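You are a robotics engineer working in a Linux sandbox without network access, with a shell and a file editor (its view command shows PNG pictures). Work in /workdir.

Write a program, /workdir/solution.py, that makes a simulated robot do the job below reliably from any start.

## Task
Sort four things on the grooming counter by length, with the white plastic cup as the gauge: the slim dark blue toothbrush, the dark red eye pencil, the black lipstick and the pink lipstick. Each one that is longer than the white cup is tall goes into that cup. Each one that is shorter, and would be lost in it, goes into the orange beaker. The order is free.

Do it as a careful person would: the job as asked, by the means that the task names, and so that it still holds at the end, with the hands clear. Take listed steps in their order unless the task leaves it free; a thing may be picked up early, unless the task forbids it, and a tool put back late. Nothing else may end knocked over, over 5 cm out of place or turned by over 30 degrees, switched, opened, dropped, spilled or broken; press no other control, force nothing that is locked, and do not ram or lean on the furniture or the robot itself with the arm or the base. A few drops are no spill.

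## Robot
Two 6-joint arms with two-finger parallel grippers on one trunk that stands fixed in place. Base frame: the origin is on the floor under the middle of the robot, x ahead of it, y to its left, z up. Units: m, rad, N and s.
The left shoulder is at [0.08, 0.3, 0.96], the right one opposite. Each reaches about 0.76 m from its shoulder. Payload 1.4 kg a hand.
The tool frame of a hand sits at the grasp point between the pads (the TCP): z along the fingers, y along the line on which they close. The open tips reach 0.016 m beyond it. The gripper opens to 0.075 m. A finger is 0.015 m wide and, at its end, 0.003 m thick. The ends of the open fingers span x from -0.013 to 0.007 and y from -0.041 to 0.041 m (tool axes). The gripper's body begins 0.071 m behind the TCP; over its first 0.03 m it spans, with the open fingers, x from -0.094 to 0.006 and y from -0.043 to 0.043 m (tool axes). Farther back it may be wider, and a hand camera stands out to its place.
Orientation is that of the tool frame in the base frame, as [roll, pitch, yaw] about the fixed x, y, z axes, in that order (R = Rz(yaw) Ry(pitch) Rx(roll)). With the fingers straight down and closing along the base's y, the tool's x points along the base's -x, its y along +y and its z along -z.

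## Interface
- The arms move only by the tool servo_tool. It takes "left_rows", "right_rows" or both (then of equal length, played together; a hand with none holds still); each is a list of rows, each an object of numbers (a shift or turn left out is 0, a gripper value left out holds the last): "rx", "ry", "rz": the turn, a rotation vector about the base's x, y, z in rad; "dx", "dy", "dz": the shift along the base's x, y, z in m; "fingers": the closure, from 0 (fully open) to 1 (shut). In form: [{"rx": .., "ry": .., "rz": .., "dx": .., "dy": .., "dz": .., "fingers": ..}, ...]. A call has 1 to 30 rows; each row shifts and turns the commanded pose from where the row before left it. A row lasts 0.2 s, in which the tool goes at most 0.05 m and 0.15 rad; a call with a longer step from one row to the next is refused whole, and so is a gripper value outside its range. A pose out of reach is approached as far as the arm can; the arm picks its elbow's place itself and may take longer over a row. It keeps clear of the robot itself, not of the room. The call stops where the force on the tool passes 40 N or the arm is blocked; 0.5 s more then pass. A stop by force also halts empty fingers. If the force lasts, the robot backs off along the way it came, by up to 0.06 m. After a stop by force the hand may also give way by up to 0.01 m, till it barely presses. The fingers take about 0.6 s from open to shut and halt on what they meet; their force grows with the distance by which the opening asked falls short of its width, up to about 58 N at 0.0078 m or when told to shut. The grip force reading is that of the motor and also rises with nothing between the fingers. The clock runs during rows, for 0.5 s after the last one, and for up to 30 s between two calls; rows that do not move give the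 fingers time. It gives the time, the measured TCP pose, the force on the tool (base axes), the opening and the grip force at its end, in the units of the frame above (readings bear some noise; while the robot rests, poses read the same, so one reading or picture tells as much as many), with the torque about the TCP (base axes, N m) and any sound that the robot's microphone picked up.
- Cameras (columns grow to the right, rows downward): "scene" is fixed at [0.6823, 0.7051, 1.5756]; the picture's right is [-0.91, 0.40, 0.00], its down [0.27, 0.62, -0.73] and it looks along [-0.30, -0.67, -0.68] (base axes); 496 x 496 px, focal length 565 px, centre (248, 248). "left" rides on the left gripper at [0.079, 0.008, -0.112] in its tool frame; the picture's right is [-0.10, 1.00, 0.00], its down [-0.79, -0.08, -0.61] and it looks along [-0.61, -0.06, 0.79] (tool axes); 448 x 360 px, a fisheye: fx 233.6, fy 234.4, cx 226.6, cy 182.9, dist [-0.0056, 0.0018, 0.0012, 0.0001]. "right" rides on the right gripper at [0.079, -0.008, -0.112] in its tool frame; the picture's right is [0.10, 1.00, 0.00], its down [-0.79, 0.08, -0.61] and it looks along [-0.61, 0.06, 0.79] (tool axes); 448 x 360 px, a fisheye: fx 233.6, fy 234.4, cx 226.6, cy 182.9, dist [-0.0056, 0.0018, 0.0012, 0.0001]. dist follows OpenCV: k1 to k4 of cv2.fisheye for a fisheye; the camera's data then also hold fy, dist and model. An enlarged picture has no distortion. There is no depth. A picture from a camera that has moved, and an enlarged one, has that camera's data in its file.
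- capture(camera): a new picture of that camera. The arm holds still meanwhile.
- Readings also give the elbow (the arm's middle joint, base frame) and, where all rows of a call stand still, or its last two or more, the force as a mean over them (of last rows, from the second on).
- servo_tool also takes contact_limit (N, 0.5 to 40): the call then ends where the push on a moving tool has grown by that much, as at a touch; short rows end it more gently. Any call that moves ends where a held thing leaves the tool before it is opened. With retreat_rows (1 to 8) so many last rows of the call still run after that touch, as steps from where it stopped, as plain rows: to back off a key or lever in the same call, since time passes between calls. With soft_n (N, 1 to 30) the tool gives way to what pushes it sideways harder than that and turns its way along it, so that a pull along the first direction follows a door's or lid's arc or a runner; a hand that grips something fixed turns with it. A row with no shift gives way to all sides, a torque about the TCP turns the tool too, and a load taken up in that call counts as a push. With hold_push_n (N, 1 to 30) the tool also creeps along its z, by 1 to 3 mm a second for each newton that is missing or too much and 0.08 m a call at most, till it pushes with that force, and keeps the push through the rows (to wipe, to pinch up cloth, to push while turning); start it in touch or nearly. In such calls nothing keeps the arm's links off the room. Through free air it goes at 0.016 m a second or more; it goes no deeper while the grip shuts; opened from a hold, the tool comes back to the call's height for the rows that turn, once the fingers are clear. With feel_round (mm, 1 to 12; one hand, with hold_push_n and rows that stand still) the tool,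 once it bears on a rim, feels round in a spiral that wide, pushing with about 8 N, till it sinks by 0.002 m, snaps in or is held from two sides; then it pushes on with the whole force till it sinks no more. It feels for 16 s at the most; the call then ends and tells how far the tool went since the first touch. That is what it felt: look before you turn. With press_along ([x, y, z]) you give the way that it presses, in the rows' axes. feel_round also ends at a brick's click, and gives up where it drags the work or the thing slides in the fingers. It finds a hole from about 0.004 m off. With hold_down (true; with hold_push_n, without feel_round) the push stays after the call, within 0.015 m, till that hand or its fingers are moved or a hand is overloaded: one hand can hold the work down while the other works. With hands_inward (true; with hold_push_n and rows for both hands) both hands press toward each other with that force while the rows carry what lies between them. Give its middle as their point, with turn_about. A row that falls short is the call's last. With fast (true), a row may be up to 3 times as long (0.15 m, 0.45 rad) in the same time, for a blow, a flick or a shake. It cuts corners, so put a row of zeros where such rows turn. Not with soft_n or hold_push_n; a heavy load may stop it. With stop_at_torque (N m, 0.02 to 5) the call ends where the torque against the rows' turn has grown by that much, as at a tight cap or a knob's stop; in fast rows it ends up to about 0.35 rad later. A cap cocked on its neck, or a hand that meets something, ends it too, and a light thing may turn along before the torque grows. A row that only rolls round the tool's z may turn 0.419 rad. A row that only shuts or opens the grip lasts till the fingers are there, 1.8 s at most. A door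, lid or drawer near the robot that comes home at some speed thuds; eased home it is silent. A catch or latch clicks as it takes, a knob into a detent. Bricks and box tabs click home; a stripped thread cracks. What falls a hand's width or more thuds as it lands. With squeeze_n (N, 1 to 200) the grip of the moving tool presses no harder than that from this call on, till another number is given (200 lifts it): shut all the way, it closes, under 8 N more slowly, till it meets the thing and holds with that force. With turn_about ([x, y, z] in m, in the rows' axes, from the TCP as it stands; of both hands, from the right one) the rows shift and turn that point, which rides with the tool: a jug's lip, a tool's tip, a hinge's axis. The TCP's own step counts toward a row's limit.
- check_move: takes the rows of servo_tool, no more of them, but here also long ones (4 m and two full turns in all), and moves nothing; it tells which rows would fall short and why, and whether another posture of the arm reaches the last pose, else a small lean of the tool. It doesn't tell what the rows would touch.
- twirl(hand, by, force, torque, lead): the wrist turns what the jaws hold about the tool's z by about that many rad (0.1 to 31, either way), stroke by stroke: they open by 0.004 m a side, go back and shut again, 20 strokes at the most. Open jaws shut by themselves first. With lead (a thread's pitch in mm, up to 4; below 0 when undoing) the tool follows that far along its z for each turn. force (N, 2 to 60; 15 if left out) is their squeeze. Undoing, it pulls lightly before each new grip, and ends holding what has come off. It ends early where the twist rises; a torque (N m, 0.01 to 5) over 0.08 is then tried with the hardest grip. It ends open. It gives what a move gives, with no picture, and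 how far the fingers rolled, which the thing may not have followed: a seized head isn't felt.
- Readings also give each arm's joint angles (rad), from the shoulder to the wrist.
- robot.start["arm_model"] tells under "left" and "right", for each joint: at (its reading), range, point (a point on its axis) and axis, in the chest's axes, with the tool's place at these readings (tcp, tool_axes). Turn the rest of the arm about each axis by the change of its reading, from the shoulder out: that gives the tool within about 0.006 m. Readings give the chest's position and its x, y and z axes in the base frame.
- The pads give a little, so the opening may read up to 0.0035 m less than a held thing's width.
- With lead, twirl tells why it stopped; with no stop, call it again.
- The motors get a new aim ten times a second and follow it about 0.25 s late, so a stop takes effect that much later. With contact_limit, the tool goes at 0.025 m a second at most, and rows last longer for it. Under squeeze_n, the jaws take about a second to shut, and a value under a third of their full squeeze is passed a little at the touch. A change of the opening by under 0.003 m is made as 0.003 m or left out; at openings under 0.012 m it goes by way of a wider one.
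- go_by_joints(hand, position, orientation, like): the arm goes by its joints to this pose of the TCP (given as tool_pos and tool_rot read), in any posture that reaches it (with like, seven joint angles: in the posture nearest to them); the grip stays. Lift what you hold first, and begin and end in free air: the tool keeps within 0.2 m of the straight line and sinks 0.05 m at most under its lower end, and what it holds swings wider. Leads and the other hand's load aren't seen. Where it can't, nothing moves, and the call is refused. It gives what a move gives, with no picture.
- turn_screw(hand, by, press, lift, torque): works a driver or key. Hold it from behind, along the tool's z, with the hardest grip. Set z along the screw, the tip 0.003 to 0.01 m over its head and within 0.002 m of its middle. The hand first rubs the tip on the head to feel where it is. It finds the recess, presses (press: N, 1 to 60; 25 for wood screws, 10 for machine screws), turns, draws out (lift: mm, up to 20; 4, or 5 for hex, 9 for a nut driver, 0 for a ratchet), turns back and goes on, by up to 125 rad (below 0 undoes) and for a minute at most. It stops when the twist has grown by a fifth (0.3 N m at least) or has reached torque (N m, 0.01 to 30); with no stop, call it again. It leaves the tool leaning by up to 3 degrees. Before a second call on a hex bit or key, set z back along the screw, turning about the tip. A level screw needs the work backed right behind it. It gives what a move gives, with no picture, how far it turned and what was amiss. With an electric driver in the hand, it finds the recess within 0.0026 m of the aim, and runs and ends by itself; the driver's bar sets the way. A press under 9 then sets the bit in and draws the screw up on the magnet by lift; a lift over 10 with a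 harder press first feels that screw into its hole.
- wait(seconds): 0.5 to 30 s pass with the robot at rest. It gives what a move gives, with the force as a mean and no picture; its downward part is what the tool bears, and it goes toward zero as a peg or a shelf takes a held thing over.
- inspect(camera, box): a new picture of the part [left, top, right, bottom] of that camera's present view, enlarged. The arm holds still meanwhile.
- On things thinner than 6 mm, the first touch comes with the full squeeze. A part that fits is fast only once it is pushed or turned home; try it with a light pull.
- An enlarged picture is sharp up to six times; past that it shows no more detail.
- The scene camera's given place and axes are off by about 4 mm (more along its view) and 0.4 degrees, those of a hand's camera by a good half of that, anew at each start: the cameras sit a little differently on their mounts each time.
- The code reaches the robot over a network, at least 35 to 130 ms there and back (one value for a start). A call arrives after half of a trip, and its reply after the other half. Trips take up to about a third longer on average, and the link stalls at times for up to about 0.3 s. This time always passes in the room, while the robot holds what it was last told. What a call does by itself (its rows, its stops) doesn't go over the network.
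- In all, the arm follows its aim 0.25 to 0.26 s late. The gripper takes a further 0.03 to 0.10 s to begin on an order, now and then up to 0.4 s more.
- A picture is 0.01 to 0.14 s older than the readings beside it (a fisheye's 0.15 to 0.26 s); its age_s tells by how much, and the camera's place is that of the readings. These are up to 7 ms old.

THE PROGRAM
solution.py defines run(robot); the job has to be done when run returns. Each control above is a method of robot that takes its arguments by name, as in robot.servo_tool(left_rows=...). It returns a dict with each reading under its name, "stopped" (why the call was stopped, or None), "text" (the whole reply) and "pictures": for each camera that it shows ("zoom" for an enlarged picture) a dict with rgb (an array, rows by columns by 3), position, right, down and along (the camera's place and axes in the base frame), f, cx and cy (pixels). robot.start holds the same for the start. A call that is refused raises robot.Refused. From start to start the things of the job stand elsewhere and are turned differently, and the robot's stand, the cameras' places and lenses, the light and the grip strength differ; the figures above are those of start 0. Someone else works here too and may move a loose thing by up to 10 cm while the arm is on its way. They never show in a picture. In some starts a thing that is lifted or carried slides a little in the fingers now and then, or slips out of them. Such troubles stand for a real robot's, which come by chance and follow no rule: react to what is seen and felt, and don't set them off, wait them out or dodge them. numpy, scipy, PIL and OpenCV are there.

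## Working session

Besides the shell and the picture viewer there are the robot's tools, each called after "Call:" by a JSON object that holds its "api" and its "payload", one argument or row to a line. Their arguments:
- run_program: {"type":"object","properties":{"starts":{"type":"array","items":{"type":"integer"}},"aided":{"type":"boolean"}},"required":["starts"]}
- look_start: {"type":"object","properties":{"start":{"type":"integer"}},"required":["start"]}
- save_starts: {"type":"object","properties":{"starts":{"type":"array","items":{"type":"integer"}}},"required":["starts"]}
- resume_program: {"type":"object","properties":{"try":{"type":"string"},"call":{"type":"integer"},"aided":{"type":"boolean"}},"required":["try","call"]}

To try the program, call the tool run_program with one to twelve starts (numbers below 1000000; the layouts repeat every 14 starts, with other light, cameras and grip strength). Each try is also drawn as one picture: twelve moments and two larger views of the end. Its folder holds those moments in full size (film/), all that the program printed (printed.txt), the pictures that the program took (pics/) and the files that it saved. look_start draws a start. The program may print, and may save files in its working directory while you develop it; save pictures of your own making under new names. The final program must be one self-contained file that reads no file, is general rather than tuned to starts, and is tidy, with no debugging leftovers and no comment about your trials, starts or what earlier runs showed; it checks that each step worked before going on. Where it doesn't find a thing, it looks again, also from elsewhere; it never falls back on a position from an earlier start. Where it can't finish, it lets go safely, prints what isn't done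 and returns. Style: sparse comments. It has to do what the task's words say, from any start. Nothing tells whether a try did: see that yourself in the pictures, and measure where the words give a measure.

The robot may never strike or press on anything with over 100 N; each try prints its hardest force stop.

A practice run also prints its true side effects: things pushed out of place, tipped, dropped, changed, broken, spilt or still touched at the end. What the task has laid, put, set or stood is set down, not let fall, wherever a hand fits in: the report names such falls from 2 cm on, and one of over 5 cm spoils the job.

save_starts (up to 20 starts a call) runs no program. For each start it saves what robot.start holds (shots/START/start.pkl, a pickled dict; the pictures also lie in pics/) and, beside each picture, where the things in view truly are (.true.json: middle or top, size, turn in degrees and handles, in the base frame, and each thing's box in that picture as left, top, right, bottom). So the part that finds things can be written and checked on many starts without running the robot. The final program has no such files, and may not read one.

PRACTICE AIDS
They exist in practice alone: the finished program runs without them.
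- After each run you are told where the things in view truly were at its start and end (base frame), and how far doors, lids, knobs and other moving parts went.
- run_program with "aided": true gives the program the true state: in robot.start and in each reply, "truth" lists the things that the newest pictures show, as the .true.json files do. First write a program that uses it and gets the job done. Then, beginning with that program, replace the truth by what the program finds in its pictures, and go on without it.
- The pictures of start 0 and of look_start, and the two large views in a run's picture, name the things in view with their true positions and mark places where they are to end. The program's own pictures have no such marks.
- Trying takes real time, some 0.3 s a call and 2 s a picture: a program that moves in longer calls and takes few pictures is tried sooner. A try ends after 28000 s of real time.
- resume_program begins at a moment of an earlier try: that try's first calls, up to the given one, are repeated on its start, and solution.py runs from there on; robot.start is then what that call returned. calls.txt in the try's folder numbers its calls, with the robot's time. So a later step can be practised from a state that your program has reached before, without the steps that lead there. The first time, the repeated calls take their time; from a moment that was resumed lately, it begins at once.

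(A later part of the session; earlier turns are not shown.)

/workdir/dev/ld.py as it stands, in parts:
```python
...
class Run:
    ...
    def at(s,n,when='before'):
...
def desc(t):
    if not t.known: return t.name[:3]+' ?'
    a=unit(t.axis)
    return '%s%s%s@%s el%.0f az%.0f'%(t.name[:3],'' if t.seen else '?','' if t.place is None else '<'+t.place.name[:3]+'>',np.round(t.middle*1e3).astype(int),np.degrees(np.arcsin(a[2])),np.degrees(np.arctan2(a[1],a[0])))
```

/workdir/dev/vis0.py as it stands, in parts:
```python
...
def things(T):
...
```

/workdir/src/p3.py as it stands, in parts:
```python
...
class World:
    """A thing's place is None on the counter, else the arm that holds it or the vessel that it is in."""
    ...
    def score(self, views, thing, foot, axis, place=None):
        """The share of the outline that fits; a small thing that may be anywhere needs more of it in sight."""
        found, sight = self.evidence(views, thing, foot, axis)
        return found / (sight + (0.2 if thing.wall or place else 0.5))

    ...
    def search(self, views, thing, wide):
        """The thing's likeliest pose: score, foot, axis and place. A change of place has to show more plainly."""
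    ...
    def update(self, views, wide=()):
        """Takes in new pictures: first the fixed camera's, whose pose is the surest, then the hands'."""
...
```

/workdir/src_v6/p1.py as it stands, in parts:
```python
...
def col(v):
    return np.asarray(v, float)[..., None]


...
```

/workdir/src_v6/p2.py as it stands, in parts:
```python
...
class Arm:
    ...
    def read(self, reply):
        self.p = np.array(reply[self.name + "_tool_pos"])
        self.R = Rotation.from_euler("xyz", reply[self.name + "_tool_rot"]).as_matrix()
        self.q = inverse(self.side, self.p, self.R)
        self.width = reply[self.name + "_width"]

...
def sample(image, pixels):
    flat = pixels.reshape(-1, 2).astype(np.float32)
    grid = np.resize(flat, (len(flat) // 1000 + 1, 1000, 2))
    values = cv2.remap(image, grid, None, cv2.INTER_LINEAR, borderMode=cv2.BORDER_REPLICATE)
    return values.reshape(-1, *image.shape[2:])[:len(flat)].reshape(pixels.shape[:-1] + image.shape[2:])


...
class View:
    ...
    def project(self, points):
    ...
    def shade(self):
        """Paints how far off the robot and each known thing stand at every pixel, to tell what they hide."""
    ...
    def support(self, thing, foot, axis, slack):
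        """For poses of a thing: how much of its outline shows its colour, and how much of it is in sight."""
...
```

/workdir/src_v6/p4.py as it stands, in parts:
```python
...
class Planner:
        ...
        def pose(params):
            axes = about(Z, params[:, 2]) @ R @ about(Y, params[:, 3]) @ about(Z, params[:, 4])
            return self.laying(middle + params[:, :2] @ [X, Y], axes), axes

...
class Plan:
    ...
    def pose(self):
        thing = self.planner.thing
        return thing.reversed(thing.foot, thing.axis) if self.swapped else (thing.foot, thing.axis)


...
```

```bash
cd /workdir && cat src/p5.py; cat runs/018_start222/trace.txt | head -60; ls runs/018_start222
```

```text
# ---------------------------------------------------------------- the job

class Job:
    def __init__(self, robot):
        self.robot, self.world = robot, World(robot)
        self.rng = self.world.rng
        self.tries = {thing: 0 for thing in self.world.items}
        self.relays = dict(self.tries)
        self.unseen, self.taken_from = set(), None

    def vessel_for(self, thing):
        return self.world.cup if thing.size > self.world.cup.size else self.world.beaker

    def undone(self):
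        return [thing for thing in self.world.items if thing.place is not self.vessel_for(thing)]

    def next_thing(self):
        """The shortest that is left, so that nothing sticks up in the way; one that keeps failing comes last."""
        ready = [t for t in self.undone() if t.known and self.vessel_for(t).known and self.tries[t] < 6]
        return min(ready, key=lambda thing: (self.tries[thing] // 3, round(thing.length, 2)), default=None)

    # ---- looking

    def look(self, arms, focus=None, wide=()):
        """Updates the model from the scene camera, an enlargement of the focus, and these arms' cameras."""
        views = [View(self.robot.capture(camera="scene")["pictures"]["scene"], self.world)]
        if focus is not None:
            half = 0.11 / views[0].pixel(focus)
            spot = np.clip(views[0].project(focus), half, views[0].shape - half)
            box = np.r_[spot - half, spot + half].tolist()
            views.append(View(self.robot.inspect(camera="scene", box=box)["pictures"]["zoom"], self.world))
        views += [View(self.robot.capture(camera=arm.name)["pictures"][arm.name], self.world, arm) for arm in arms]
        self.world.update(views, wide)
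        return views

    def look_from_elsewhere(self, spot, wide):
        """Takes a hand's camera to a new place that looks steeply down on the spot."""
        options = []
        for arm in self.world.arms:
            planner = Planner(self.world, arm)
            wish = self.rng.normal(0, 0.3, 3) - Z

            def pose(params):
                return params[:, :3], facing(planner.bearing(params[:, :3]) + params[:, 3], params[:, 4], params[:, 5])

            def cost(params):
                p, R = pose(params)
                ray = spot - p - R @ [0.079, 0, -0.112]
                aim = dot(unit(ray), R @ unit(np.array([-0.25, 0, 1])))
                return (planner.posture(p, R, OPENING, 0.05) + 30 * ramp(aim, 0.97, 0)
                        + 4 * (1 - unit(ray) @ unit(wish)) + 5 * norm(ray))

            low, high = [0.3, -0.5, 1.02, -0.6, -0.1, -1.7], [0.7, 0.5, 1.2, 0.6, 1.2, 1.7]
            params, value = minimise(cost, low, high, self.rng, None, 150)
            options.append((value + self.rng.random(), arm, *(part[0] for part in pose(params[None]))))
        _, arm, p, R = min(options, key=lambda option: option[0])
        if self.travel(Planner(self.world, arm), p, R):
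            self.look([arm], spot, wide)
        self.park(arm)

    def find(self, things):
        """Looks for these things from several places until each is seen; one that is not counts as lost."""
        missing = [thing for thing in things if not thing.seen]
        for _ in range(4):
            if missing:
                spot = missing[0].middle if missing[0].known else self.rng.uniform([0.5, -0.35, TOP], [0.7, 0.35, TOP])
                self.look_from_elsewhere(spot, missing)
                missing = [thing for thing in missing if not thing.seen]
        for thing in missing:
            thing.known = thing.place is not None
        self.unseen = self.unseen - set(things) | set(missing)

    def undisturbed(self, arms, focus):
        """Looks again; True if nothing has been moved meanwhile."""
        before = {thing: thing.ends for thing in self.world.things if thing.known and thing.place is None}
        views = self.look(arms, focus)
        return views if all(norm(thing.ends - ends).max() < 0.018 for thing, ends in before.items()) else None

    # ---- moving

    def travel(self, planner, p, R):
        arm = planner.arm
        path, cost = planner.route(p, R, arm.width)
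        if cost > Planner.GOOD:
            path, cost = min((path, cost), planner.route(p, R, arm.width), key=lambda route: route[1])
        loaded = planner.thing and planner.thing.place is arm
        return cost < Planner.LIMIT and arm.glide(*path, 0.02 if loaded else 0.025)

    def park(self, arm):
        """Takes the arm to where its camera sees the counter and it hides nothing."""
        p, R = np.array([0.35, 0.24 * arm.side, 1.1]), facing(-0.35 * arm.side, 0.6)
        for _ in range(4):
            if norm(arm.tool()[0] - p) < 0.03 or self.travel(Planner(self.world, arm), p, R):
                break
            arm.shift(0.5 * stand_off(arm.tool()[1]))
        if arm.width < OPENING - 0.004 and arm.tool()[0][2] > 1.0:
            arm.open_to(OPENING)

    def holds(self, arm, thing):
        return 0.3 * thing.radius < arm.width < 2 * thing.radius + 0.006

    def release(self, planner, vessel=None):
        """Opens the hand and draws it away; notes where the thing is left, or where it fell."""
        world, arm, thing = self.world, planner.arm, planner.thing
        if thing.place is arm:
            pose, held = world.carried(arm), self.holds(arm, thing)
            world.put(thing, *(thing.at_rest(*pose) if held and not vessel else pose), vessel)
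            thing.fell_at = None if held else thing.middle
        arm.open_to(max(arm.width, planner.widest() if vessel else 2 * thing.radius + 0.012))
        p, R = arm.tool()
        arm.glide(p + col([0.5, 1, 1, 1]) * way_back(R) + col([0, 0, 0.4, 0.8]) * stand_off(R), R, 0.01, np.inf)

    def touch_down(self, arm, p, R):
        """Lowers the tool to a pose that should just touch the counter, and on until it does."""
        for depth in (0.0035, 0.007):
            if not arm.glide(p - depth * Z, R, 0.004, np.inf):
                return False
            if arm.tool()[0][2] > p[2] - depth + 0.002:
                break
        return True

    # ---- the steps

    def pick(self, plan):
        """True if the thing is gripped, False if that failed, None if the plan no longer fits what is seen."""
        planner, world = plan.planner, self.world
        arm, thing, grasp = planner.arm, planner.thing, plan.params[:4]
        p, R = planner.grasp(*plan.pose(), grasp)
        if not self.travel(planner, p + stand_off(R), R):
            return False
        for shares in ([0.75, 0.45], [0.2, 0]):
            views = self.undisturbed([arm], thing.middle)
            as_planned = views and world.confirm_ends(views, thing)
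            if not as_planned or planner.grasp_cost(*plan.pose(), grasp[None])[0] > Planner.LIMIT:
                arm.glide(p + stand_off(R), R)
                return None
            found, sight = views[-1].support(thing, thing.foot, thing.axis, 0.002)
            if found < 0.3 * sight - 0.05 or thing.gone:
                return False
            p, R = planner.grasp(*plan.pose(), grasp)
            if shares[-1]:
                arm.open_to(grasp[3])
            if not arm.glide(p + 0.008 * Z * thing.lies + col(shares) * stand_off(R), R, 0.008, 0.004):
                return False
        if thing.lies and not self.touch_down(arm, p, R):
            return False
        arm.shut()
        for _ in range(2):
            if thing.lies and arm.width > 2 * thing.radius + 0.006:
                arm.open_to(grasp[3])
                arm.shift(0.002 * Z)
                arm.shut()
        if self.holds(arm, thing):
            world.grip(thing, arm)
        return thing.place is arm

    def lower(self, arm, thing, vessel, p, R):
        """Follows an insertion down, looking on the way; backs out again if the thing does not arrive inside."""
        for k, until in ((0, 4), (4, len(p))):
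            went = arm.glide(p[k:until], R[k:until], 0.008, 0.005)
            if not self.holds(arm, thing):
                return False
            spot = vessel.middle
            self.look([arm], spot + 0.04 * Z)
            if not went or vessel.gone or norm(vessel.middle - spot) > 0.012:
                break
        else:
            if vessel.contains(thing.lower_end(*self.world.carried(arm)) + 0.04 * Z):
                return True
        above = max(1, np.sum(p[:, 2] > arm.tool()[0][2]))
        arm.glide(p[:above][::-1], R[:above][::-1], 0.008, 0.006)
        return False

    def insert(self, plan, vessel):
        planner, world = plan.planner, self.world
        arm, thing, params = planner.arm, planner.thing, plan.params[4:]
        for attempt in range(8):
            foot, axis = thing.reversed(*world.in_hand) if plan.swapped else world.in_hand
            params, cost = planner.best_insertion(vessel, foot, axis, params)
            if cost > Planner.GOOD:
                params, cost = min((params, cost), planner.best_insertion(vessel, foot, axis), key=lambda r: r[1])
            if cost > Planner.LIMIT:
                return False
            p, R = (part[:, 0] for part in planner.insertion(vessel, foot, axis, params[None], np.linspace(0, 1, 11)))
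            here = arm.tool()
            there = norm(p[0] - here[0]) < 0.02 and norm(rotvec(R[0] @ here[1].T)) < 0.25
            if attempt and vessel.seen and there:
                if self.lower(arm, thing, vessel, p, R):
                    self.release(planner, vessel)
                    return True
            elif not self.travel(planner, p[0], R[0]):
                return False
            if not self.holds(arm, thing):
                return False
            self.look(world.arms, (vessel.middle + arm.tool()[0]) / 2, [thing])
        return False

    def set_down(self, planner, middle, R, standing):
        """Sets the held thing on a free place of the counter, as near as may be to this one."""
        arm, thing = planner.arm, planner.thing
        for attempt in range(5):
            p, axes, _ = planner.best_laying(middle, R, standing)
            away = 0.5 * stand_off(axes)
            here = arm.tool()
            if attempt and norm(p + away - here[0]) < 0.025 and norm(rotvec(axes @ here[1].T)) < 0.35:
                arm.glide(p + col([0.8, 0.4, 0]) * away + 0.008 * Z, axes, 0.008, 0.006)
                if not self.holds(arm, thing):
                    return False
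                arm.glide(p, axes, 0.004, np.inf)
                self.release(planner)
                return True
            if not self.travel(planner, p + away, axes) and self.holds(arm, thing):
                arm.shift(0.03 * Z)
            if not self.holds(arm, thing):
                return False
            self.look([arm], arm.tool()[0], [thing])
        return False

    def let_go(self, planner):
        """Puts a thing that is still held back where it came from, and frees the hand."""
        arm, thing = planner.arm, planner.thing
        if not (thing.place is arm and self.holds(arm, thing) and self.set_down(planner, *self.taken_from)):
            self.release(planner)

    def sort(self, thing):
        """One attempt to move the thing on toward its vessel."""
        world, vessel = self.world, self.vessel_for(thing)
        plan = choose_plan(world, thing, vessel, self.relays[thing] < 3)
        if plan.cost > Planner.LIMIT:
            self.tries[thing] += 2
            return
        planner, arm = plan.planner, plan.planner.arm
        self.park(planner.other)
        R = planner.grasp(*plan.pose(), plan.params[:4])[1]
        self.taken_from = thing.middle, R, not thing.lies
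        held = self.pick(plan)
        if held is None:
            return
        if plan.direct:
            done = held and self.insert(plan, vessel)
        else:
            done = held and self.set_down(planner, plan.params[4:6] @ [X, Y], about(Z, plan.params[6]) @ R, False)
            self.relays[thing] += done
        if not done:
            self.tries[thing] += 1
            self.let_go(planner)
        self.park(arm)
        self.look(world.arms, thing.middle, [thing])
        self.find([thing, vessel])

    def work(self):
        world = self.world
        for arm in world.arms:
            arm.shift(0.08 * Z - 0.02 * X, 0.025)
            self.park(arm)
        world.map_counter(self.look(world.arms, wide=world.things))
        self.find(world.things)
        for _ in range(30):
            if not self.next_thing():
                self.look(world.arms, wide=world.items)
            if not self.next_thing():
                break
            self.sort(self.next_thing())

    def clear_hands(self):
        for thing in self.world.items:
            if isinstance(thing.place, Arm):
                self.let_go(Planner(self.world, thing.place, thing))
        for arm in self.world.arms:
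            self.park(arm)

    def report(self):
        for thing in self.world.items:
            if thing in self.undone():
                print(f"Not done: the {thing.name} is not in the {self.vessel_for(thing).name}.")
            elif thing in self.unseen:
                print(f"Not confirmed: the {thing.name} was let go in the {thing.place.name} but does not show there.")


def run(robot):
    job = Job(robot)
    for step in (job.work, job.clear_hands):
        try:
            step()
        except (robot.Refused, ValueError) as error:
            print(f"Stopped early: {error}")
    job.report()
[1 2s]   glide l [377 301 967] err [-0.3  0.7  1.9]  F [-0.1, -0.5, -1.9]
[2 6s]   glide l [ 350  240 1100] err [-0.3  1.2  2. ]  F [2.3, 0.3, 2.9]
[3 8s]   glide r [ 377 -300  966] err [-0.9 -0.4 -0.3]  F [0.6, -0.2, -1.7]
[4 11s]   glide r [ 350 -240 1100] err [ 1.3 -1.   0.6]  F [-0.8, -0.6, -1.2]
[7 11s] look1 6.7s whi@[609 125 899] el90 az20 x1.02 sc0.54; ora@[549 -94 891] el90 az19 x1.02 sc0.89; pin@[492  -5 886] el90 az-171 x1.00 sc0.86; bla@[ 563 -196  886] el90 az133 x0.99 sc0.77; eye@[ 472 -127  854] el0 az90 x1.03 sc0.79; too ? sc0.00
[7 11s] edge [458.1  -2.8]
[8 26s]   glide r [ 548 -109 1020] err [-0.9 -0.2  1.2]  F [-5.7, -3.9, -2.3]
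[11 26s] look2 1.9s pin?@[492  -4 886] el90 az-156 x1.01 sc0.00; too ? sc0.00
[12 34s]   glide r [ 350 -240 1100] err [-0.3  0.5  2.3]  F [3.1, 1.4, 3.0]
[12 34s] LOOK_FROM_ELSEWHERE None
[14 42s]   glide r [ 589 -121 1053] err [ 0.1 -0.8  1.4]  F [-7.4, -2.4, -4.4]
[17 42s] look3 1.8s too ? sc0.00
[19 52s]   glide r [ 350 -240 1100] err [-0.3  1.   1.6]  F [4.3, 1.4, 3.6]
[19 52s] LOOK_FROM_ELSEWHERE None
[20 60s]   glide r [ 575   58 1023] err [ 0.2 -2.   2.4]  F [-5.8, -4.5, -2.2]
[23 60s] look4 2.1s too ? sc0.00
[24 69s]   glide r [ 350 -240 1100] err [0.8 1.  0.5]  F [-2.4, 0.0, -3.3]
[24 69s] LOOK_FROM_ELSEWHERE None
[26 78s]   glide l [ 549 -102 1053] err [1.3 1.8 1.9]  F [-5.7, 6.4, -3.1]
[29 78s] look5 1.9s too ? sc0.00
[31 90s]   glide l [ 350  240 1100] err [-0.8  0.   2.2]  F [2.4, -1.2, 2.7]
[31 90s] LOOK_FROM_ELSEWHERE None
[31 90s] PLAN 3.2s pink lipstick right D c=0.9 a=37 spin=4 s=60 drop=2 lean=-4
[32 98s]   glide r [474 -17 990] err [ 0.4 -1.9 -0.6]  F [-3.9, -3.8, -1.9]
[35 98s] look6 1.8s too ? sc0.00
[37 104s]   glide r [483 -10 947] err [-0.  -0.4  2.1]  F [0.2, -0.8, 1.6]
[40 104s] look7 2.2s too@[551 222 855] el0 az-23 x1.02 sc0.48
[41 108s]   glide r [490  -4 912] err [-0.3 -1.   0.4]  F [-0.3, -1.2, 1.9]
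[42 111s]   shut w=19.2 f=17.0 [489.6  -4.7 908.8]
[42 111s] PICK True
[42 111s]   insertion c=0.7 drop=2 lean=-6 foot=[15.2  7.2]
[43 117s]   glide r [ 540 -108 1009] err [-0.4  0.4 -1.5]  F [-5.7, -2.2, -1.4]
[47 117s] look8 1.5s pin<rig>@[ 548 -104  988] el72 az-154 x1.00 sc0.90 inhand a=35 s=58 y=-0.1 w=18.6
[47 117s]   insertion c=0.8 drop=2 lean=-8 foot=[14.9  7.3]
[48 122s]   glide r [ 544 -103  981] err [-0.6 -1.6 -1.4]  F [-3.7, -2.3, -0.7]
[51 122s] look9 0.9s pin?<rig>@[ 545 -104  958] el75 az-153 x1.00 sc0.56 inhand a=35 s=58 y=-0.1 w=18.6
[52 126s]   glide r [555 -89 915] err [-0.3 -1.7 -0.3]  F [-5.0, -2.2, 0.4]
[55 126s] look10 0.8s pin?<rig>@[557 -91 892] el82 az-154 x1.00 sc0.00 inhand a=35 s=58 y=-0.1 w=18.6
[55 126s] LOWER True
[55 126s]   widest 30
[57 133s]   glide r [ 512 -114 1009] err [-0.3  2.1 -0. ]  F [1.8, 1.5, -3.2]
[57 133s] INSERT True
[58 137s]   glide r [ 350 -240 1100] err [0.8 2.2 0.4]  F [-2.3, 0.6, -2.7]
[63 138s] look11 2.3s pin<ora>@[562 -89 892] el88 az85 x1.00 sc0.68
[63 138s] PLAN 3.1s black lipstick right D c=2.3 a=45 spin=18 s=60 drop=13 lean=6
[64 148s]   glide r [ 538 -207  986] err [-0.4  1.2  0.4]  F [-0.8, -0.3, 0.2]
[67 148s] look12 0.9s 
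[69 154s]   glide r [ 550 -201  945] err [-0.1 -1.5 -0.6]  F [-1.2, -0.8, 2.2]
[72 154s] look13 0.9s 
[73 158s]   glide r [ 560 -195  911] err [-0.4 -1.1  1.7]  F [-0.3, -0.6, 2.8]
[74 161s]   shut w=18.6 f=17.3 [ 559.4 -196.8  911.1]
[74 161s] PICK True
[74 161s]   insertion c=2.1 drop=6 lean=7 foot=[-15.6  -4.8]
[75 166s]   glide r [ 533  -91 1014] err [-0.4 -0.1  0.1]  F [-5.5, -2.4, -2.9]
[79 166s] look14 1.5s bla<rig>@[537 -88 991] el85 az-163 x0.99 sc0.66 inhand a=43 s=59 y=0.4 w=18.6
[79 166s]   insertion c=1.8 drop=5 lean=6 foot=[-15.9  -4.7]
[80 170s]   glide r [535 -94 985] err [-0.7  1.2 -1.3]  F [-1.9, -0.3, 1.4]
[83 170s] look15 0.8s bla?<rig>@[535 -92 960] el89 az-157 x0.99 sc0.34 inhand a=43 s=59 y=0.4 w=18.6
[84 175s]   glide r [537 -96 919] err [-1.6  0.7  0.7]  F [-4.4, -1.4, 0.4]
[87 175s] look16 1.0s bla?<rig>@[534 -96 896] el83 az20 x0.99 sc0.18 inhand a=43 s=59 y=0.4 w=18.6
calls.txt
clutter.png
film
film.png
log.pkl
look01.jpg
look02.jpg
look03.jpg
look04.jpg
look05.jpg
look06.jpg
look07.jpg
look08.jpg
look09.jpg
look10.jpg
look11.jpg
look12.jpg
look13.jpg
look14.jpg
look15.jpg
look16.jpg
look17.jpg
look18.jpg
look19.jpg
look20.jpg
look21.jpg
look22.jpg
look23.jpg
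look24.jpg
look25.jpg
look26.jpg
look27.jpg
look28.jpg
look29.jpg
look30.jpg
look31.jpg
look32.jpg
look33.jpg
look34.jpg
look35.jpg
look36.jpg
look37.jpg
look38.jpg
look39.jpg
look40.jpg
pics
printed.txt
solution.py
states.pkl
trace.txt
```

View /workdir/runs/018_start222/look01.jpg

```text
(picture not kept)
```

```bash
cd /workdir && cat dev/ld.py; cat dev/hook.py; cat dev/sub.py; cat dev/st.py; cat dev/way.py
```

```text
import sys,pickle,glob,time
exec(''.join(open(f).read() for f in sorted(glob.glob('/workdir/src/p[1-9].py'))))
np.set_printoptions(precision=2,suppress=True,linewidth=200)
class Run:
    def __init__(s,name):
        s.start,s.log=pickle.load(open('/workdir/runs/'+name+'/log.pkl','rb'));s.S=pickle.load(open('/workdir/runs/'+name+'/states.pkl','rb'))
        s.w=World(s);v=s.at(1,'after');s.w.edge,s.w.clutter=s.S[1]['before']['edge'],s.S[1]['before']['clutter']
        for x in v:x.shade()
        s.w.survey,s.w.origin=v,{t:t.middle for t in s.w.things}
    def at(s,n,when='before'):
        w=s.w;d=s.S[n-1][when];by={o.name:o for o in w.things+w.arms};by[None]=None
        w.belief.x[:]=d['x'];w.belief.P=d['P'].copy();w.in_hand=d['in_hand'];w.counter_tone={by[k]:v for k,v in d['tone'].items()}
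        for t,(k,se,pl,f) in zip(w.things,d['things']): t.known,t.seen,t.place,t.fell_at=k,se,by[pl],f
        for a,v in zip(w.arms,d['arms']): a.p,a.R,a.q,a.width,a.way=v
        s.wide=[by[k] for k in s.S[n-1]['wide']];views=[]
        for name,k,rep in s.log[slice(*s.S[n-1]['calls'])]:
            for cam,pic in rep.get('pictures',{}).items():
                views.append(View(pic,w,by.get(cam)));views[-1].rgb=pic['rgb']
        return views
def desc(t):
    if not t.known: return t.name[:3]+' ?'
    a=unit(t.axis)
    return '%s%s%s@%s el%.0f az%.0f'%(t.name[:3],'' if t.seen else '?','' if t.place is None else '<'+t.place.name[:3]+'>',np.round(t.middle*1e3).astype(int),np.degrees(np.arcsin(a[2])),np.degrees(np.arctan2(a[1],a[0])))


# DEV HOOK
import pickle, time, traceback
np.set_printoptions(precision=1, suppress=True, linewidth=200)
_run = run
_S = {'n': 0, 'log': [], 'clock': 0}
def _say(*a): print('[%d %.0fs]' % (len(_S['log']), _S['clock']), *a, file=_S['f'], flush=True)
def _desc(t):
    if not t.known: return t.name[:3] + ' ?'
    a = unit(t.axis)
    return '%s%s%s@%s el%.0f az%.0f x%.2f' % (t.name[:3], '' if t.seen else '!' if t.gone else '?', '' if t.place is None else '<' + t.place.name[:3] + '>', np.round(t.middle * 1e3).astype(int), np.degrees(np.arcsin(a[2])), np.degrees(np.arctan2(a[1], a[0])), norm(t.axis))
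def _draw(v, w):
    z = 1
    im = v.rgb[:, :, ::-1].copy()
    for t in w.things:
        if not t.known: continue
        for part in t.parts:
            P = outline(part, t.foot, t.axis, v.eye, 8, 8 if t.wall else 2)[0]; U = v.project(P)
            for p, ok in zip(U, v.visible(P, U, t)):
                if abs(p).max() < 2000: cv2.circle(im, tuple(int(round(x)) for x in p), 1, ((0, 255, 0) if t.seen else (0, 0, 255)) if ok else (255, 200, 0), -1)
    for a in w.arms:
        p, R = a.tool()
        for side in (1, -1):
            for x, z_ in FINGER_TIP:
                u = v.project(p + R @ [x, side * a.width / 2, z_])
                if abs(u).max() < 2000: cv2.circle(im, tuple(int(round(x)) for x in u), 1, (0, 255, 255), -1)
    return cv2.copyMakeBorder(im, 0, 496 - im.shape[0], 0, 0, 0)
def _wrap(cls, name, after):
    f = getattr(cls, name) if cls else globals()[name]
    def g(*a, **k):
        t = time.process_time(); r = f(*a, **k); after(r, time.process_time() - t, *a, **k); return r
    setattr(cls, name, g) if cls else globals().__setitem__(name, g)
def _looked(views, dt, job, arms, focus=None, wide=()):
    w = job.world; now = {t: (t.middle, t.seen, t.place) for t in w.things}; old = _S.get('old', {})
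    ch = [t for t in w.things if t not in old or norm(now[t][0] - old[t][0]) > .003 or now[t][2] is not old[t][2] or t in wide or (not t.seen and t.place is None)]
    _S['old'] = now; _S['n'] += 1
    txt = ''
    for t in w.items:
        if isinstance(t.place, Arm):
            f, a = w.in_hand; u = unit(a); txt = ' inhand a=%.0f s=%.0f y=%.1f w=%.1f' % (np.degrees(np.arctan2(-u[0], -u[2])), -f @ u * 1e3, (f - (f @ u) * u)[1] * 1e3, t.place.width * 1e3)
    _say('look%d %.1fs' % (_S['n'], dt), '; '.join(_desc(t) + ' sc%.2f' % w.score(views, t, t.foot, t.axis, t.place) for t in ch) + txt)
    cv2.imwrite('look%02d.jpg' % _S['n'], np.hstack([_draw(v, w) for v in views]))
def _planned(pl, dt, world, thing, *a):
    P = pl.params; s = f"{pl.planner.arm.name} {'D' if pl.direct else 'R'}{'s' if pl.swapped else ''} c={pl.cost:.1f} a={np.degrees(P[0]):.0f} spin={np.degrees(P[1]):.0f} s={P[2]*1e3:.0f} "
    _say('PLAN %.1fs' % dt, thing.name, s + (f"drop={P[6]*1e3:.0f} lean={np.degrees(P[7]):.0f}" if pl.direct else f"to={P[4:6]*1e3} turn={np.degrees(P[6]):.0f}"))
def _glided(r, dt, arm, p, R, *a, **k):
    p = np.reshape(p, (-1, 3))[-1]; _say('  glide', arm.name[0], np.round(p * 1e3).astype(int), 'err', (arm.tool()[0] - p) * 1e3, '' if r else 'STOPPED ' + str(_S['last'].get('stopped')), 'F', _S['last'].get(arm.name + '_wrist_force'))
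_wrap(Job, 'look', _looked); _wrap(None, 'choose_plan', _planned); _wrap(Arm, 'glide', _glided)
_wrap(View, '__init__', lambda r, dt, v, pic, *a: setattr(v, 'rgb', pic['rgb']))
_wrap(Arm, 'shut', lambda r, dt, a: _say('  shut w=%.1f f=%s' % (a.width * 1e3, _S['last'].get(a.name + '_grip_force')), np.round(a.tool()[0] * 1e3, 1)))
_wrap(Planner, 'route', lambda r, dt, *a: r[1] > 3 and _say('  route cost %.1f' % r[1]))
_wrap(Planner, 'best_insertion', lambda r, dt, pl, *a: pl.thing.place is pl.arm and _say('  insertion c=%.1f drop=%.0f lean=%.0f foot=%s' % (r[1], r[0][2] * 1e3, np.degrees(r[0][3]), r[0][:2] * 1e3)))
_wrap(Planner, 'best_laying', lambda r, dt, *a: _say('  laying c=%.1f' % r[2], r[0] * 1e3))
_wrap(Planner, 'widest', lambda r, dt, *a: _say('  widest %.0f' % (r * 1e3)))
for _n in ('pick', 'insert', 'set_down', 'lower', 'look_from_elsewhere'): _wrap(Job, _n, lambda r, dt, *a, _n=_n: _say(_n.upper(), r))
_wrap(World, 'map_counter', lambda r, dt, w, v: (_say('edge', w.edge * 1e3), cv2.imwrite('clutter.png', cv2.resize((w.clutter * 1000).astype(np.uint8), None, fx=4, fy=4, interpolation=0))))
def _dump(w):
    nm = lambda o: None if o is None else o.name
    return dict(x=w.belief.x.copy(), P=w.belief.P.copy(), things=[(t.known, t.seen, nm(t.place), getattr(t, 'fell_at', None)) for t in w.things], in_hand=w.in_hand,
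                arms=[(a.p, a.R, a.q, a.width, a.way) for a in w.arms], edge=w.edge, clutter=w.clutter, tone={nm(k): v for k, v in w.counter_tone.items()})
_look = Job.look
def _looking(job, arms, focus=None, wide=()):
    b, i = _dump(job.world), len(_S['log']); r = _look(job, arms, focus, wide)
    _S.setdefault('states', []).append(dict(before=b, after=_dump(job.world), calls=(i, len(_S['log'])), wide=[t.name for t in wide])); return r
Job.look = _looking
class _Robot:
    def __init__(s, r): s.r = r; s.start = r.start; s.Refused = r.Refused
    def __getattr__(s, name):
        def f(**k):
            rep = getattr(s.r, name)(**k); _S['log'].append((name, k, {a: b for a, b in rep.items() if a != 'text'}))
            if 'clock' in rep: _S['clock'] = rep['clock']; _S['last'] = rep
            if rep.get('stopped') or rep.get('heard') or any('of reach' in a for a in rep): _say('REPLY', str(rep['stopped'])[:70], rep.get('heard'), [b for a, b in rep.items() if 'of reach' in a])
            return rep
        return f
def run(robot):
    _S['f'] = open('trace.txt', 'w')
    try: _run(_Robot(robot))
    except Exception: print(traceback.format_exc()[-900:]); _say(traceback.format_exc())
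    pickle.dump((robot.start, _S['log']), open('log.pkl', 'wb'))
    pickle.dump(_S.get('states'), open('states.pkl', 'wb'))
    print('calls', len(_S['log']), 'clock', _S['clock'], 'cpu %.0f' % time.process_time())
def sub(f,a,b):
    f='/workdir/src/'+f+'.py' if '/' not in f else f
    s=open(f).read();assert s.count(a)==1,(f,a,s.count(a));open(f,'w').write(s.replace(a,b))
def between(f,a,b,new):
    f='/workdir/src/'+f+'.py' if '/' not in f else f
    s=open(f).read();assert s.count(a)==1,(f,a,s.count(a));i=s.index(a);j=s.index(b,i+1) if b else len(s);open(f,'w').write(s[:i]+new+s[j:])
__name__='x';exec(open('dev/pt.py').read())
def setarm(a,p,R,wd=None):
    a.p,a.R=p,R;a.q=inverse(a.side,p,R)
    if wd: a.width=wd
def parkall(w):
    for a in w.arms: setarm(a,np.array([.35,.24*a.side,1.1]),facing(-.35*a.side,.6),.075)
def rt(pl,p,R):
    c=pl.route(p,R,pl.arm.width)[1]
    return c if c<5 else min(c,pl.route(p,R,pl.arm.width)[1])
def scene(seed):
    g=np.random.default_rng(seed);w=world(seed%14)
    for k in g.permutation(6)[:2]:
        t=w.things[k];f0=t.foot.copy()
        for _ in range(200):
            t.foot[:]=f0+g.uniform(.05,.1)*level(g.uniform(0,6.3))
            c,r=thing_balls(t)
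            if (.51 if t.wall else .475)<t.middle[0]<.72 and all((distance_to(o,c,True)-r).min()>.012 for o in w.things if o is not t and o.known): break
        else: t.foot[:]=f0
    return w
def sim(w):
    out=[];tries={t:0 for t in w.items};rel=dict(tries);V=lambda t:w.cup if t.slim else w.beaker
    for _ in range(16):
        ready=[t for t in w.items if t.known and t.place is None and tries[t]<4]
        if not ready: break
        t=min(ready,key=lambda t:(tries[t]//2,t.length));v=V(t);parkall(w)
        pl=choose_plan(w,t,v,rel[t]<3);P=pl.planner;a=P.arm
        s=t.name[:3]+' %s%s%s%.0f'%(a.name[0],'D' if pl.direct else 'R','s'*pl.swapped,pl.cost)
        if pl.cost>P.LIMIT: tries[t]+=2;out.append(s+'!');continue
        p,R=P.grasp(*pl.pose(),pl.params[:4]);c=rt(P,p+stand_off(R),R)
        if c>5: s+='[go %.0f]'%c
        if c>P.LIMIT: tries[t]+=1;out.append(s+'!');continue
        setarm(a,p,R,2*t.radius);w.hold(t,a)
        if pl.direct:
            f,x=P.in_hand(*pl.pose(),pl.params[:4]);p,R=P.insertion(v,f,x,pl.params[None,4:],[0,1]);c=rt(P,p[0,0],R[0,0]);p,R=p[1,0],R[1,0]
            if pl.params[6]>.015: s+='(d%.0f)'%(pl.params[6]*1e3)
            if c>5: s+='[carry %.0f]'%c
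            if c>P.LIMIT: t.place=None;tries[t]+=1;out.append(s+'!');continue
            w.put(t,p+R@f,R@x if t.slim else Z,v)
        else:
            f,x=P.moved(*pl.pose(),pl.params[None,4:7]);f,x=f[0],x[0]
            if pl.swapped: f,x=t.reversed(f,x)
            w.put(t,f,x);rel[t]+=1
        out.append(s)
    return out,[t for t in w.items if t.known and t.place is None]
if sys.argv[0].endswith('st.py'):
  for seed in eval(sys.argv[1]):
    w=scene(seed);d=' '.join('%s(%.0f,%.0f,%.0f)'%(t.name[:3],*t.middle[:2]*100,np.degrees(np.arctan2(t.axis[1],t.axis[0]))) for t in w.things)
    out,left=sim(w)
    print(seed,'FAIL' if left else 'ok',', '.join(out),'\n     '+d if left else '',flush=True)
import sys,os
exec(open('/workdir/dev/ld.py').read())
names=[n.split('/')[-2] for n in sorted(glob.glob('/workdir/runs/0[01][0-9]_*/states.pkl'))]
names=[n for n in names if int(n[:3]) in eval(sys.argv[1])]
for name in names:
    r=Run(name); w=r.w; out=[]
    for i in (4,5):
      t=w.things[i]; out.append(t.name[:3])
      for n in range(1,len(r.S)+1):
        d=r.S[n-1]['after']; k,se,pl,f=d['things'][i]
        if not(k and se and pl is None): continue
        if not (n==1 or any(x['after']['things'][i][2] for x in r.S[n:n+2]) or t.name in r.S[n-1]['wide'] or name.endswith('204') and n>19): continue
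        V=r.at(n,'after')
        for v in V: v.shade()
        pose=t.foot,t.axis
        a,b=(w.search_line(V,t,*way)[0] for way in (pose,t.reversed(*pose)))
        out.append('%d:%+.0f'%(n,100*(a-b)-3))
    print(name[4:],' '.join(out),flush=True)
```

```bash
cd /workdir && export OMP_NUM_THREADS=1 OPENBLAS_NUM_THREADS=1 && cat > dev/miss.py <<'E'
exec(open('/workdir/dev/ld.py').read())
for name in sys.argv[1:]:
    r=Run(name); w=r.w; t=w.things[5]
    # final known lying pose
    best=None
    for n in range(1,len(r.S)+1):
        k,se,pl,f=r.S[n-1]['after']['things'][5]
        if k and se and pl is None: best=n
        if pl: break
    r.at(best,'after'); pose=t.foot.copy(),t.axis.copy(); print(name,best,desc(t))
    w.survey,w.origin=[],{}
    for n in range(1,8):
        V=r.at(n,'after')
        for v in V: v.shade()
        print(n,[np.round(v.support(t,*pose,0.002),2) for v in V],'score %.2f'%w.score(V,t,*pose), 'search', [np.round(x,2) for x in w.search(V,t,True)[:3]])
        if n==1:
            for v in V:
                s=np.linspace(0.005,0.16,16); P=pose[0]+col(s)*pose[1]; T=sample(v.tones,v.project(P))
                print('  r',T[:,0]);print('  b',T[:,1]);print('  l',T[:,2]);print('  m',sample(v.colours['blue'],v.project(P)))
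E
python dev/miss.py 018_start222 018_start306
```

```text
018_start222 31 too@[523 237 855] el-0 az156
1 [array([0.  , 0.48]), array([0.09, 0.98]), array([0.01, 0.73])] score 0.04 search [np.float64(0.42), array([0.46, 0.26, 0.86]), array([ 0.91, -0.41,  0.  ])]
  r [-0.01 -0.02 -0.03 -0.01 -0.01 -0.03 -0.02 -0.02 -0.02 -0.02 -0.01 -0.02 -0.    0.01  0.    0.08]
  b [ 0.08  0.08  0.07  0.06  0.05  0.17  0.06  0.05  0.06  0.06  0.11  0.11  0.06  0.04  0.03 -0.06]
  l [-0.73 -0.69 -0.66 -0.56 -0.38 -0.31  0.07  0.08  0.05  0.08 -0.14 -0.19 -0.18 -0.16 -0.16 -0.31]
  m [0. 0. 0. 0. 0. 0. 0. 0. 0. 0. 0. 0. 0. 0. 0. 0.]
  r [-0.03 -0.08 -0.1  -0.1  -0.09 -0.03 -0.02 -0.02 -0.02 -0.03 -0.04 -0.02 -0.    0.    0.01 -0.02]
  b [0.07 0.2  0.23 0.26 0.22 0.06 0.03 0.04 0.04 0.06 0.13 0.07 0.04 0.   0.01 0.03]
  l [ 0.05 -0.1  -0.17 -0.22 -0.26 -0.06 -0.05 -0.05 -0.07 -0.06 -0.28 -0.22 -0.24 -0.24 -0.26 -0.02]
  m [0.   0.13 0.13 0.34 0.13 0.   0.   0.   0.   0.   0.01 0.   0.   0.   0.   0.  ]
  r [-0.02 -0.04 -0.05 -0.05 -0.04 -0.03 -0.03 -0.02 -0.03 -0.03 -0.03 -0.02 -0.02 -0.01 -0.01 -0.02]
  b [0.05 0.15 0.19 0.19 0.18 0.07 0.05 0.05 0.05 0.07 0.12 0.1  0.07 0.05 0.04 0.06]
  l [-0.02 -0.17 -0.21 -0.18 -0.19  0.06  0.07  0.09  0.17  0.1  -0.13 -0.14 -0.13 -0.08 -0.1  -0.06]
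  m [0.   0.   0.01 0.04 0.02 0.   0.   0.   0.   0.   0.   0.   0.   0.   0.   0.  ]
2 [array([0., 0.]), array([0., 0.]), array([0., 0.])] score 0.00 search [np.float64(0.02), array([0.6 , 0.22, 0.86]), array([-0.99, -0.17, -0.  ])]
3 [array([0., 0.]), array([0., 0.]), array([0., 0.])] score 0.00 search [np.float64(0.0), array([ 0.85, -0.31,  0.86]), array([-0.76, -0.65, -0.  ])]
4 [array([0., 0.]), array([0., 0.]), array([0.1 , 0.12])] score 0.16 search [np.float64(0.21), array([0.45, 0.19, 0.86]), array([1.  , 0.09, 0.  ])]
5 [array([0.02, 0.23]), array([0., 0.]), array([0., 0.])] score 0.03 search [np.float64(0.21), array([0.44, 0.27, 0.86]), array([ 0.91, -0.42,  0.  ])]
6 [array([0.1 , 0.31]), array([0., 0.]), array([0.55, 0.95])] score 0.37 search [np.float64(0.45), array([0.46, 0.26, 0.86]), array([ 0.92, -0.39,  0.  ])]
7 [array([0.11, 0.31]), array([0., 0.]), array([0.49, 0.85])] score 0.36 search [np.float64(0.55), array([0.47, 0.26, 0.86]), array([ 0.95, -0.36,  0.  ])]
018_start306 28 too@[510 244 856] el0 az156
1 [array([0.22, 0.5 ]), array([0.34, 0.98]), array([0.32, 0.74])] score 0.32 search [np.float64(0.53), array([0.6 , 0.2 , 0.86]), array([-0.92,  0.4 ,  0.  ])]
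  r [-0.02 -0.03 -0.02 -0.01 -0.01 -0.01  0.01  0.02 -0.03 -0.06 -0.2  -0.15 -0.11 -0.08 -0.    0.01]
  b [0.07 0.07 0.05 0.05 0.05 0.05 0.03 0.02 0.07 0.12 0.43 0.37 0.27 0.24 0.16 0.04]
  l [-0.12 -0.22 -0.26 -0.29 -0.35 -0.28 -0.44 -0.53  0.09  0.13 -0.48 -0.49 -0.47 -0.43 -0.5  -0.73]
  m [0.   0.   0.   0.   0.   0.   0.   0.   0.   0.   0.99 0.76 0.34 0.27 0.03 0.  ]
  r [-0.1  -0.21 -0.22 -0.23 -0.06 -0.03 -0.03 -0.03 -0.04 -0.12 -0.09 -0.06 -0.03 -0.01 -0.04 -0.04]
  b [0.27 0.44 0.45 0.46 0.14 0.06 0.06 0.06 0.09 0.3  0.22 0.19 0.12 0.07 0.06 0.05]
  l [-0.28 -0.51 -0.51 -0.57 -0.07  0.   -0.    0.01 -0.01 -0.5  -0.38 -0.34 -0.33 -0.3   0.18  0.17]
  m [0.32 0.88 1.   0.88 0.01 0.   0.   0.   0.   0.41 0.12 0.11 0.02 0.   0.   0.  ]
  r [-0.06 -0.16 -0.17 -0.17 -0.09 -0.04 -0.03 -0.04 -0.04 -0.08 -0.1  -0.07 -0.04 -0.03 -0.04 -0.04]
  b [0.22 0.38 0.4  0.41 0.24 0.07 0.07 0.07 0.07 0.22 0.26 0.21 0.13 0.12 0.13 0.09]
  l [-0.43 -0.65 -0.66 -0.65 -0.4   0.13  0.1   0.08  0.1  -0.45 -0.44 -0.37 -0.32 -0.31 -0.25 -0.04]
  m [0.08 0.84 0.89 0.85 0.15 0.   0.   0.   0.   0.12 0.25 0.07 0.   0.   0.   0.  ]
2 [array([0.22, 0.5 ]), array([0., 0.]), array([0., 0.])] score 0.22 search [np.float64(0.38), array([0.46, 0.27, 0.86]), array([ 0.91, -0.41,  0.  ])]
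3 [array([0.27, 0.5 ]), array([0., 0.]), array([0., 0.])] score 0.27 search [np.float64(0.38), array([0.46, 0.27, 0.86]), array([ 0.93, -0.37,  0.  ])]
4 [array([0.31, 0.5 ]), array([0., 0.]), array([0., 0.])] score 0.31 search [np.float64(0.39), array([0.46, 0.27, 0.86]), array([ 0.92, -0.4 ,  0.  ])]
5 [array([0.37, 0.5 ]), array([0., 0.]), array([0., 0.])] score 0.37 search [np.float64(0.42), array([0.45, 0.27, 0.86]), array([ 0.92, -0.4 ,  0.  ])]
6 [array([0.33, 0.5 ]), array([0., 0.]), array([0.85, 0.96])] score 0.60 search [np.float64(0.67), array([0.6 , 0.21, 0.86]), array([-0.92,  0.4 ,  0.  ])]
7 [array([0.33, 0.5 ]), array([0., 0.]), array([0.83, 0.98])] score 0.59 search [np.float64(0.65), array([0.6 , 0.21, 0.86]), array([-0.93,  0.39,  0.  ])]
```

```bash
cd /workdir && export OMP_NUM_THREADS=1 OPENBLAS_NUM_THREADS=1 && cat > dev/miss2.py <<'E'
exec(open('/workdir/dev/ld.py').read())
_s=World.search
def s2(self,views,thing,wide):
    r=_s(self,views,thing,wide)
    if thing.name=='toothbrush': print('   search',len(views),'%.2f'%r[0],r[1],r[2],[np.round(v.support(thing,r[1],r[2],0.002),2) for v in views])
    return r
World.search=s2
_f=World.fit
def f2(self,views,g):
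    _f(self,views,g); t=self.things[5]; print('   fit',desc(t),[np.round(v.support(t,t.foot,t.axis,0.002),2) for v in views])
World.fit=f2
for name in sys.argv[1:]:
    r=Run(name); w=r.w; t=w.things[5]
    for seed in range(2):
        w.survey,w.origin=[],{}; V=r.at(1); w.edge=np.zeros(2); w.clutter=np.zeros(w.CELLS); w.rng=np.random.default_rng(seed)
        w.update(V,w.things); print(name,desc(t))
E
python dev/miss2.py 018_start222 018_start306; head -12 runs/018_start306/trace.txt
```

```text
   search 1 0.41 [0.46 0.25 0.85] [ 0.91 -0.41  0.  ] [array([0.45, 0.6 ])]
   fit too ? [array([0.  , 0.74])]
   search 3 0.35 [0.61 0.19 0.85] [-0.91  0.41  0.  ] [array([0.09, 0.48]), array([0.86, 0.98]), array([0.  , 0.74])]
   fit too ? [array([0.  , 0.74]), array([0., 0.]), array([0., 0.])]
018_start222 too ?
   search 1 0.41 [0.46 0.25 0.85] [ 0.92 -0.4   0.  ] [array([0.45, 0.6 ])]
   fit too ? [array([0.  , 0.74])]
   search 3 0.35 [0.61 0.19 0.85] [-0.91  0.42  0.  ] [array([0.  , 0.48]), array([0.89, 0.97]), array([0.06, 0.73])]
   fit too ? [array([0.  , 0.74]), array([0., 0.]), array([0., 0.])]
018_start222 too ?
   search 1 0.41 [0.59 0.2  0.85] [-0.91  0.42  0.  ] [array([0.41, 0.5 ])]
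   fit too ? [array([0.  , 0.32])]
   search 3 0.52 [0.6  0.2  0.85] [-0.91  0.41  0.  ] [array([0.29, 0.5 ]), array([0.82, 0.97]), array([0.3 , 0.74])]
   fit too@[513 240 855] el0 az156 [array([0.32, 0.5 ]), array([0.78, 0.97]), array([0.42, 0.74])]
018_start306 too@[513 240 855] el0 az156
   search 1 0.41 [0.59 0.2  0.85] [-0.91  0.42  0.  ] [array([0.41, 0.5 ])]
   fit too ? [array([0.  , 0.32])]
   search 3 0.55 [0.6  0.2  0.85] [-0.91  0.41  0.  ] [array([0.29, 0.5 ]), array([0.81, 0.97]), array([0.38, 0.73])]
   fit too@[512 241 855] el0 az156 [array([0.34, 0.5 ]), array([0.76, 0.98]), array([0.42, 0.74])]
018_start306 too@[512 241 855] el0 az156
[1 2s]   glide l [377 300 967] err [ 0.2 -0.1  0.5]  F [-0.2, -0.2, -2.6]
[2 6s]   glide l [ 350  240 1100] err [0.6 0.7 3.1]  F [2.9, 0.0, 2.6]
[3 8s]   glide r [ 378 -299  966] err [-0.2  0.2  0.3]  F [0.6, 0.0, -1.5]
[4 11s]   glide r [ 350 -240 1100] err [-0.7 -1.3 -1. ]  F [-1.9, -0.7, -2.9]
[7 11s] look1 6.6s whi@[605 132 899] el90 az12 x1.02 sc0.55; ora@[546 -87 891] el90 az30 x1.02 sc0.88; pin@[490   2 886] el90 az-164 x1.01 sc0.81; bla@[ 560 -188  886] el90 az110 x1.01 sc0.69; eye@[ 470 -122  854] el0 az90 x1.02 sc0.73; too ? sc0.00
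[7 11s] edge [456.4  -5.4]
[8 26s]   glide r [ 548 -109 1020] err [1.  0.2 0.1]  F [-5.8, -2.3, -1.7]
[11 26s] look2 1.9s too ? sc0.00
[12 34s]   glide r [ 350 -240 1100] err [-1.1 -0.1  0.4]  F [1.5, 0.6, 3.4]
[12 34s] LOOK_FROM_ELSEWHERE None
[14 42s]   glide r [ 582 -112 1053] err [ 0.6 -2.1  1.8]  F [-0.9, -0.9, -0.1]
[17 42s] look3 2.0s too ? sc0.00
```

View /workdir/runs/018_start306/look01.jpg

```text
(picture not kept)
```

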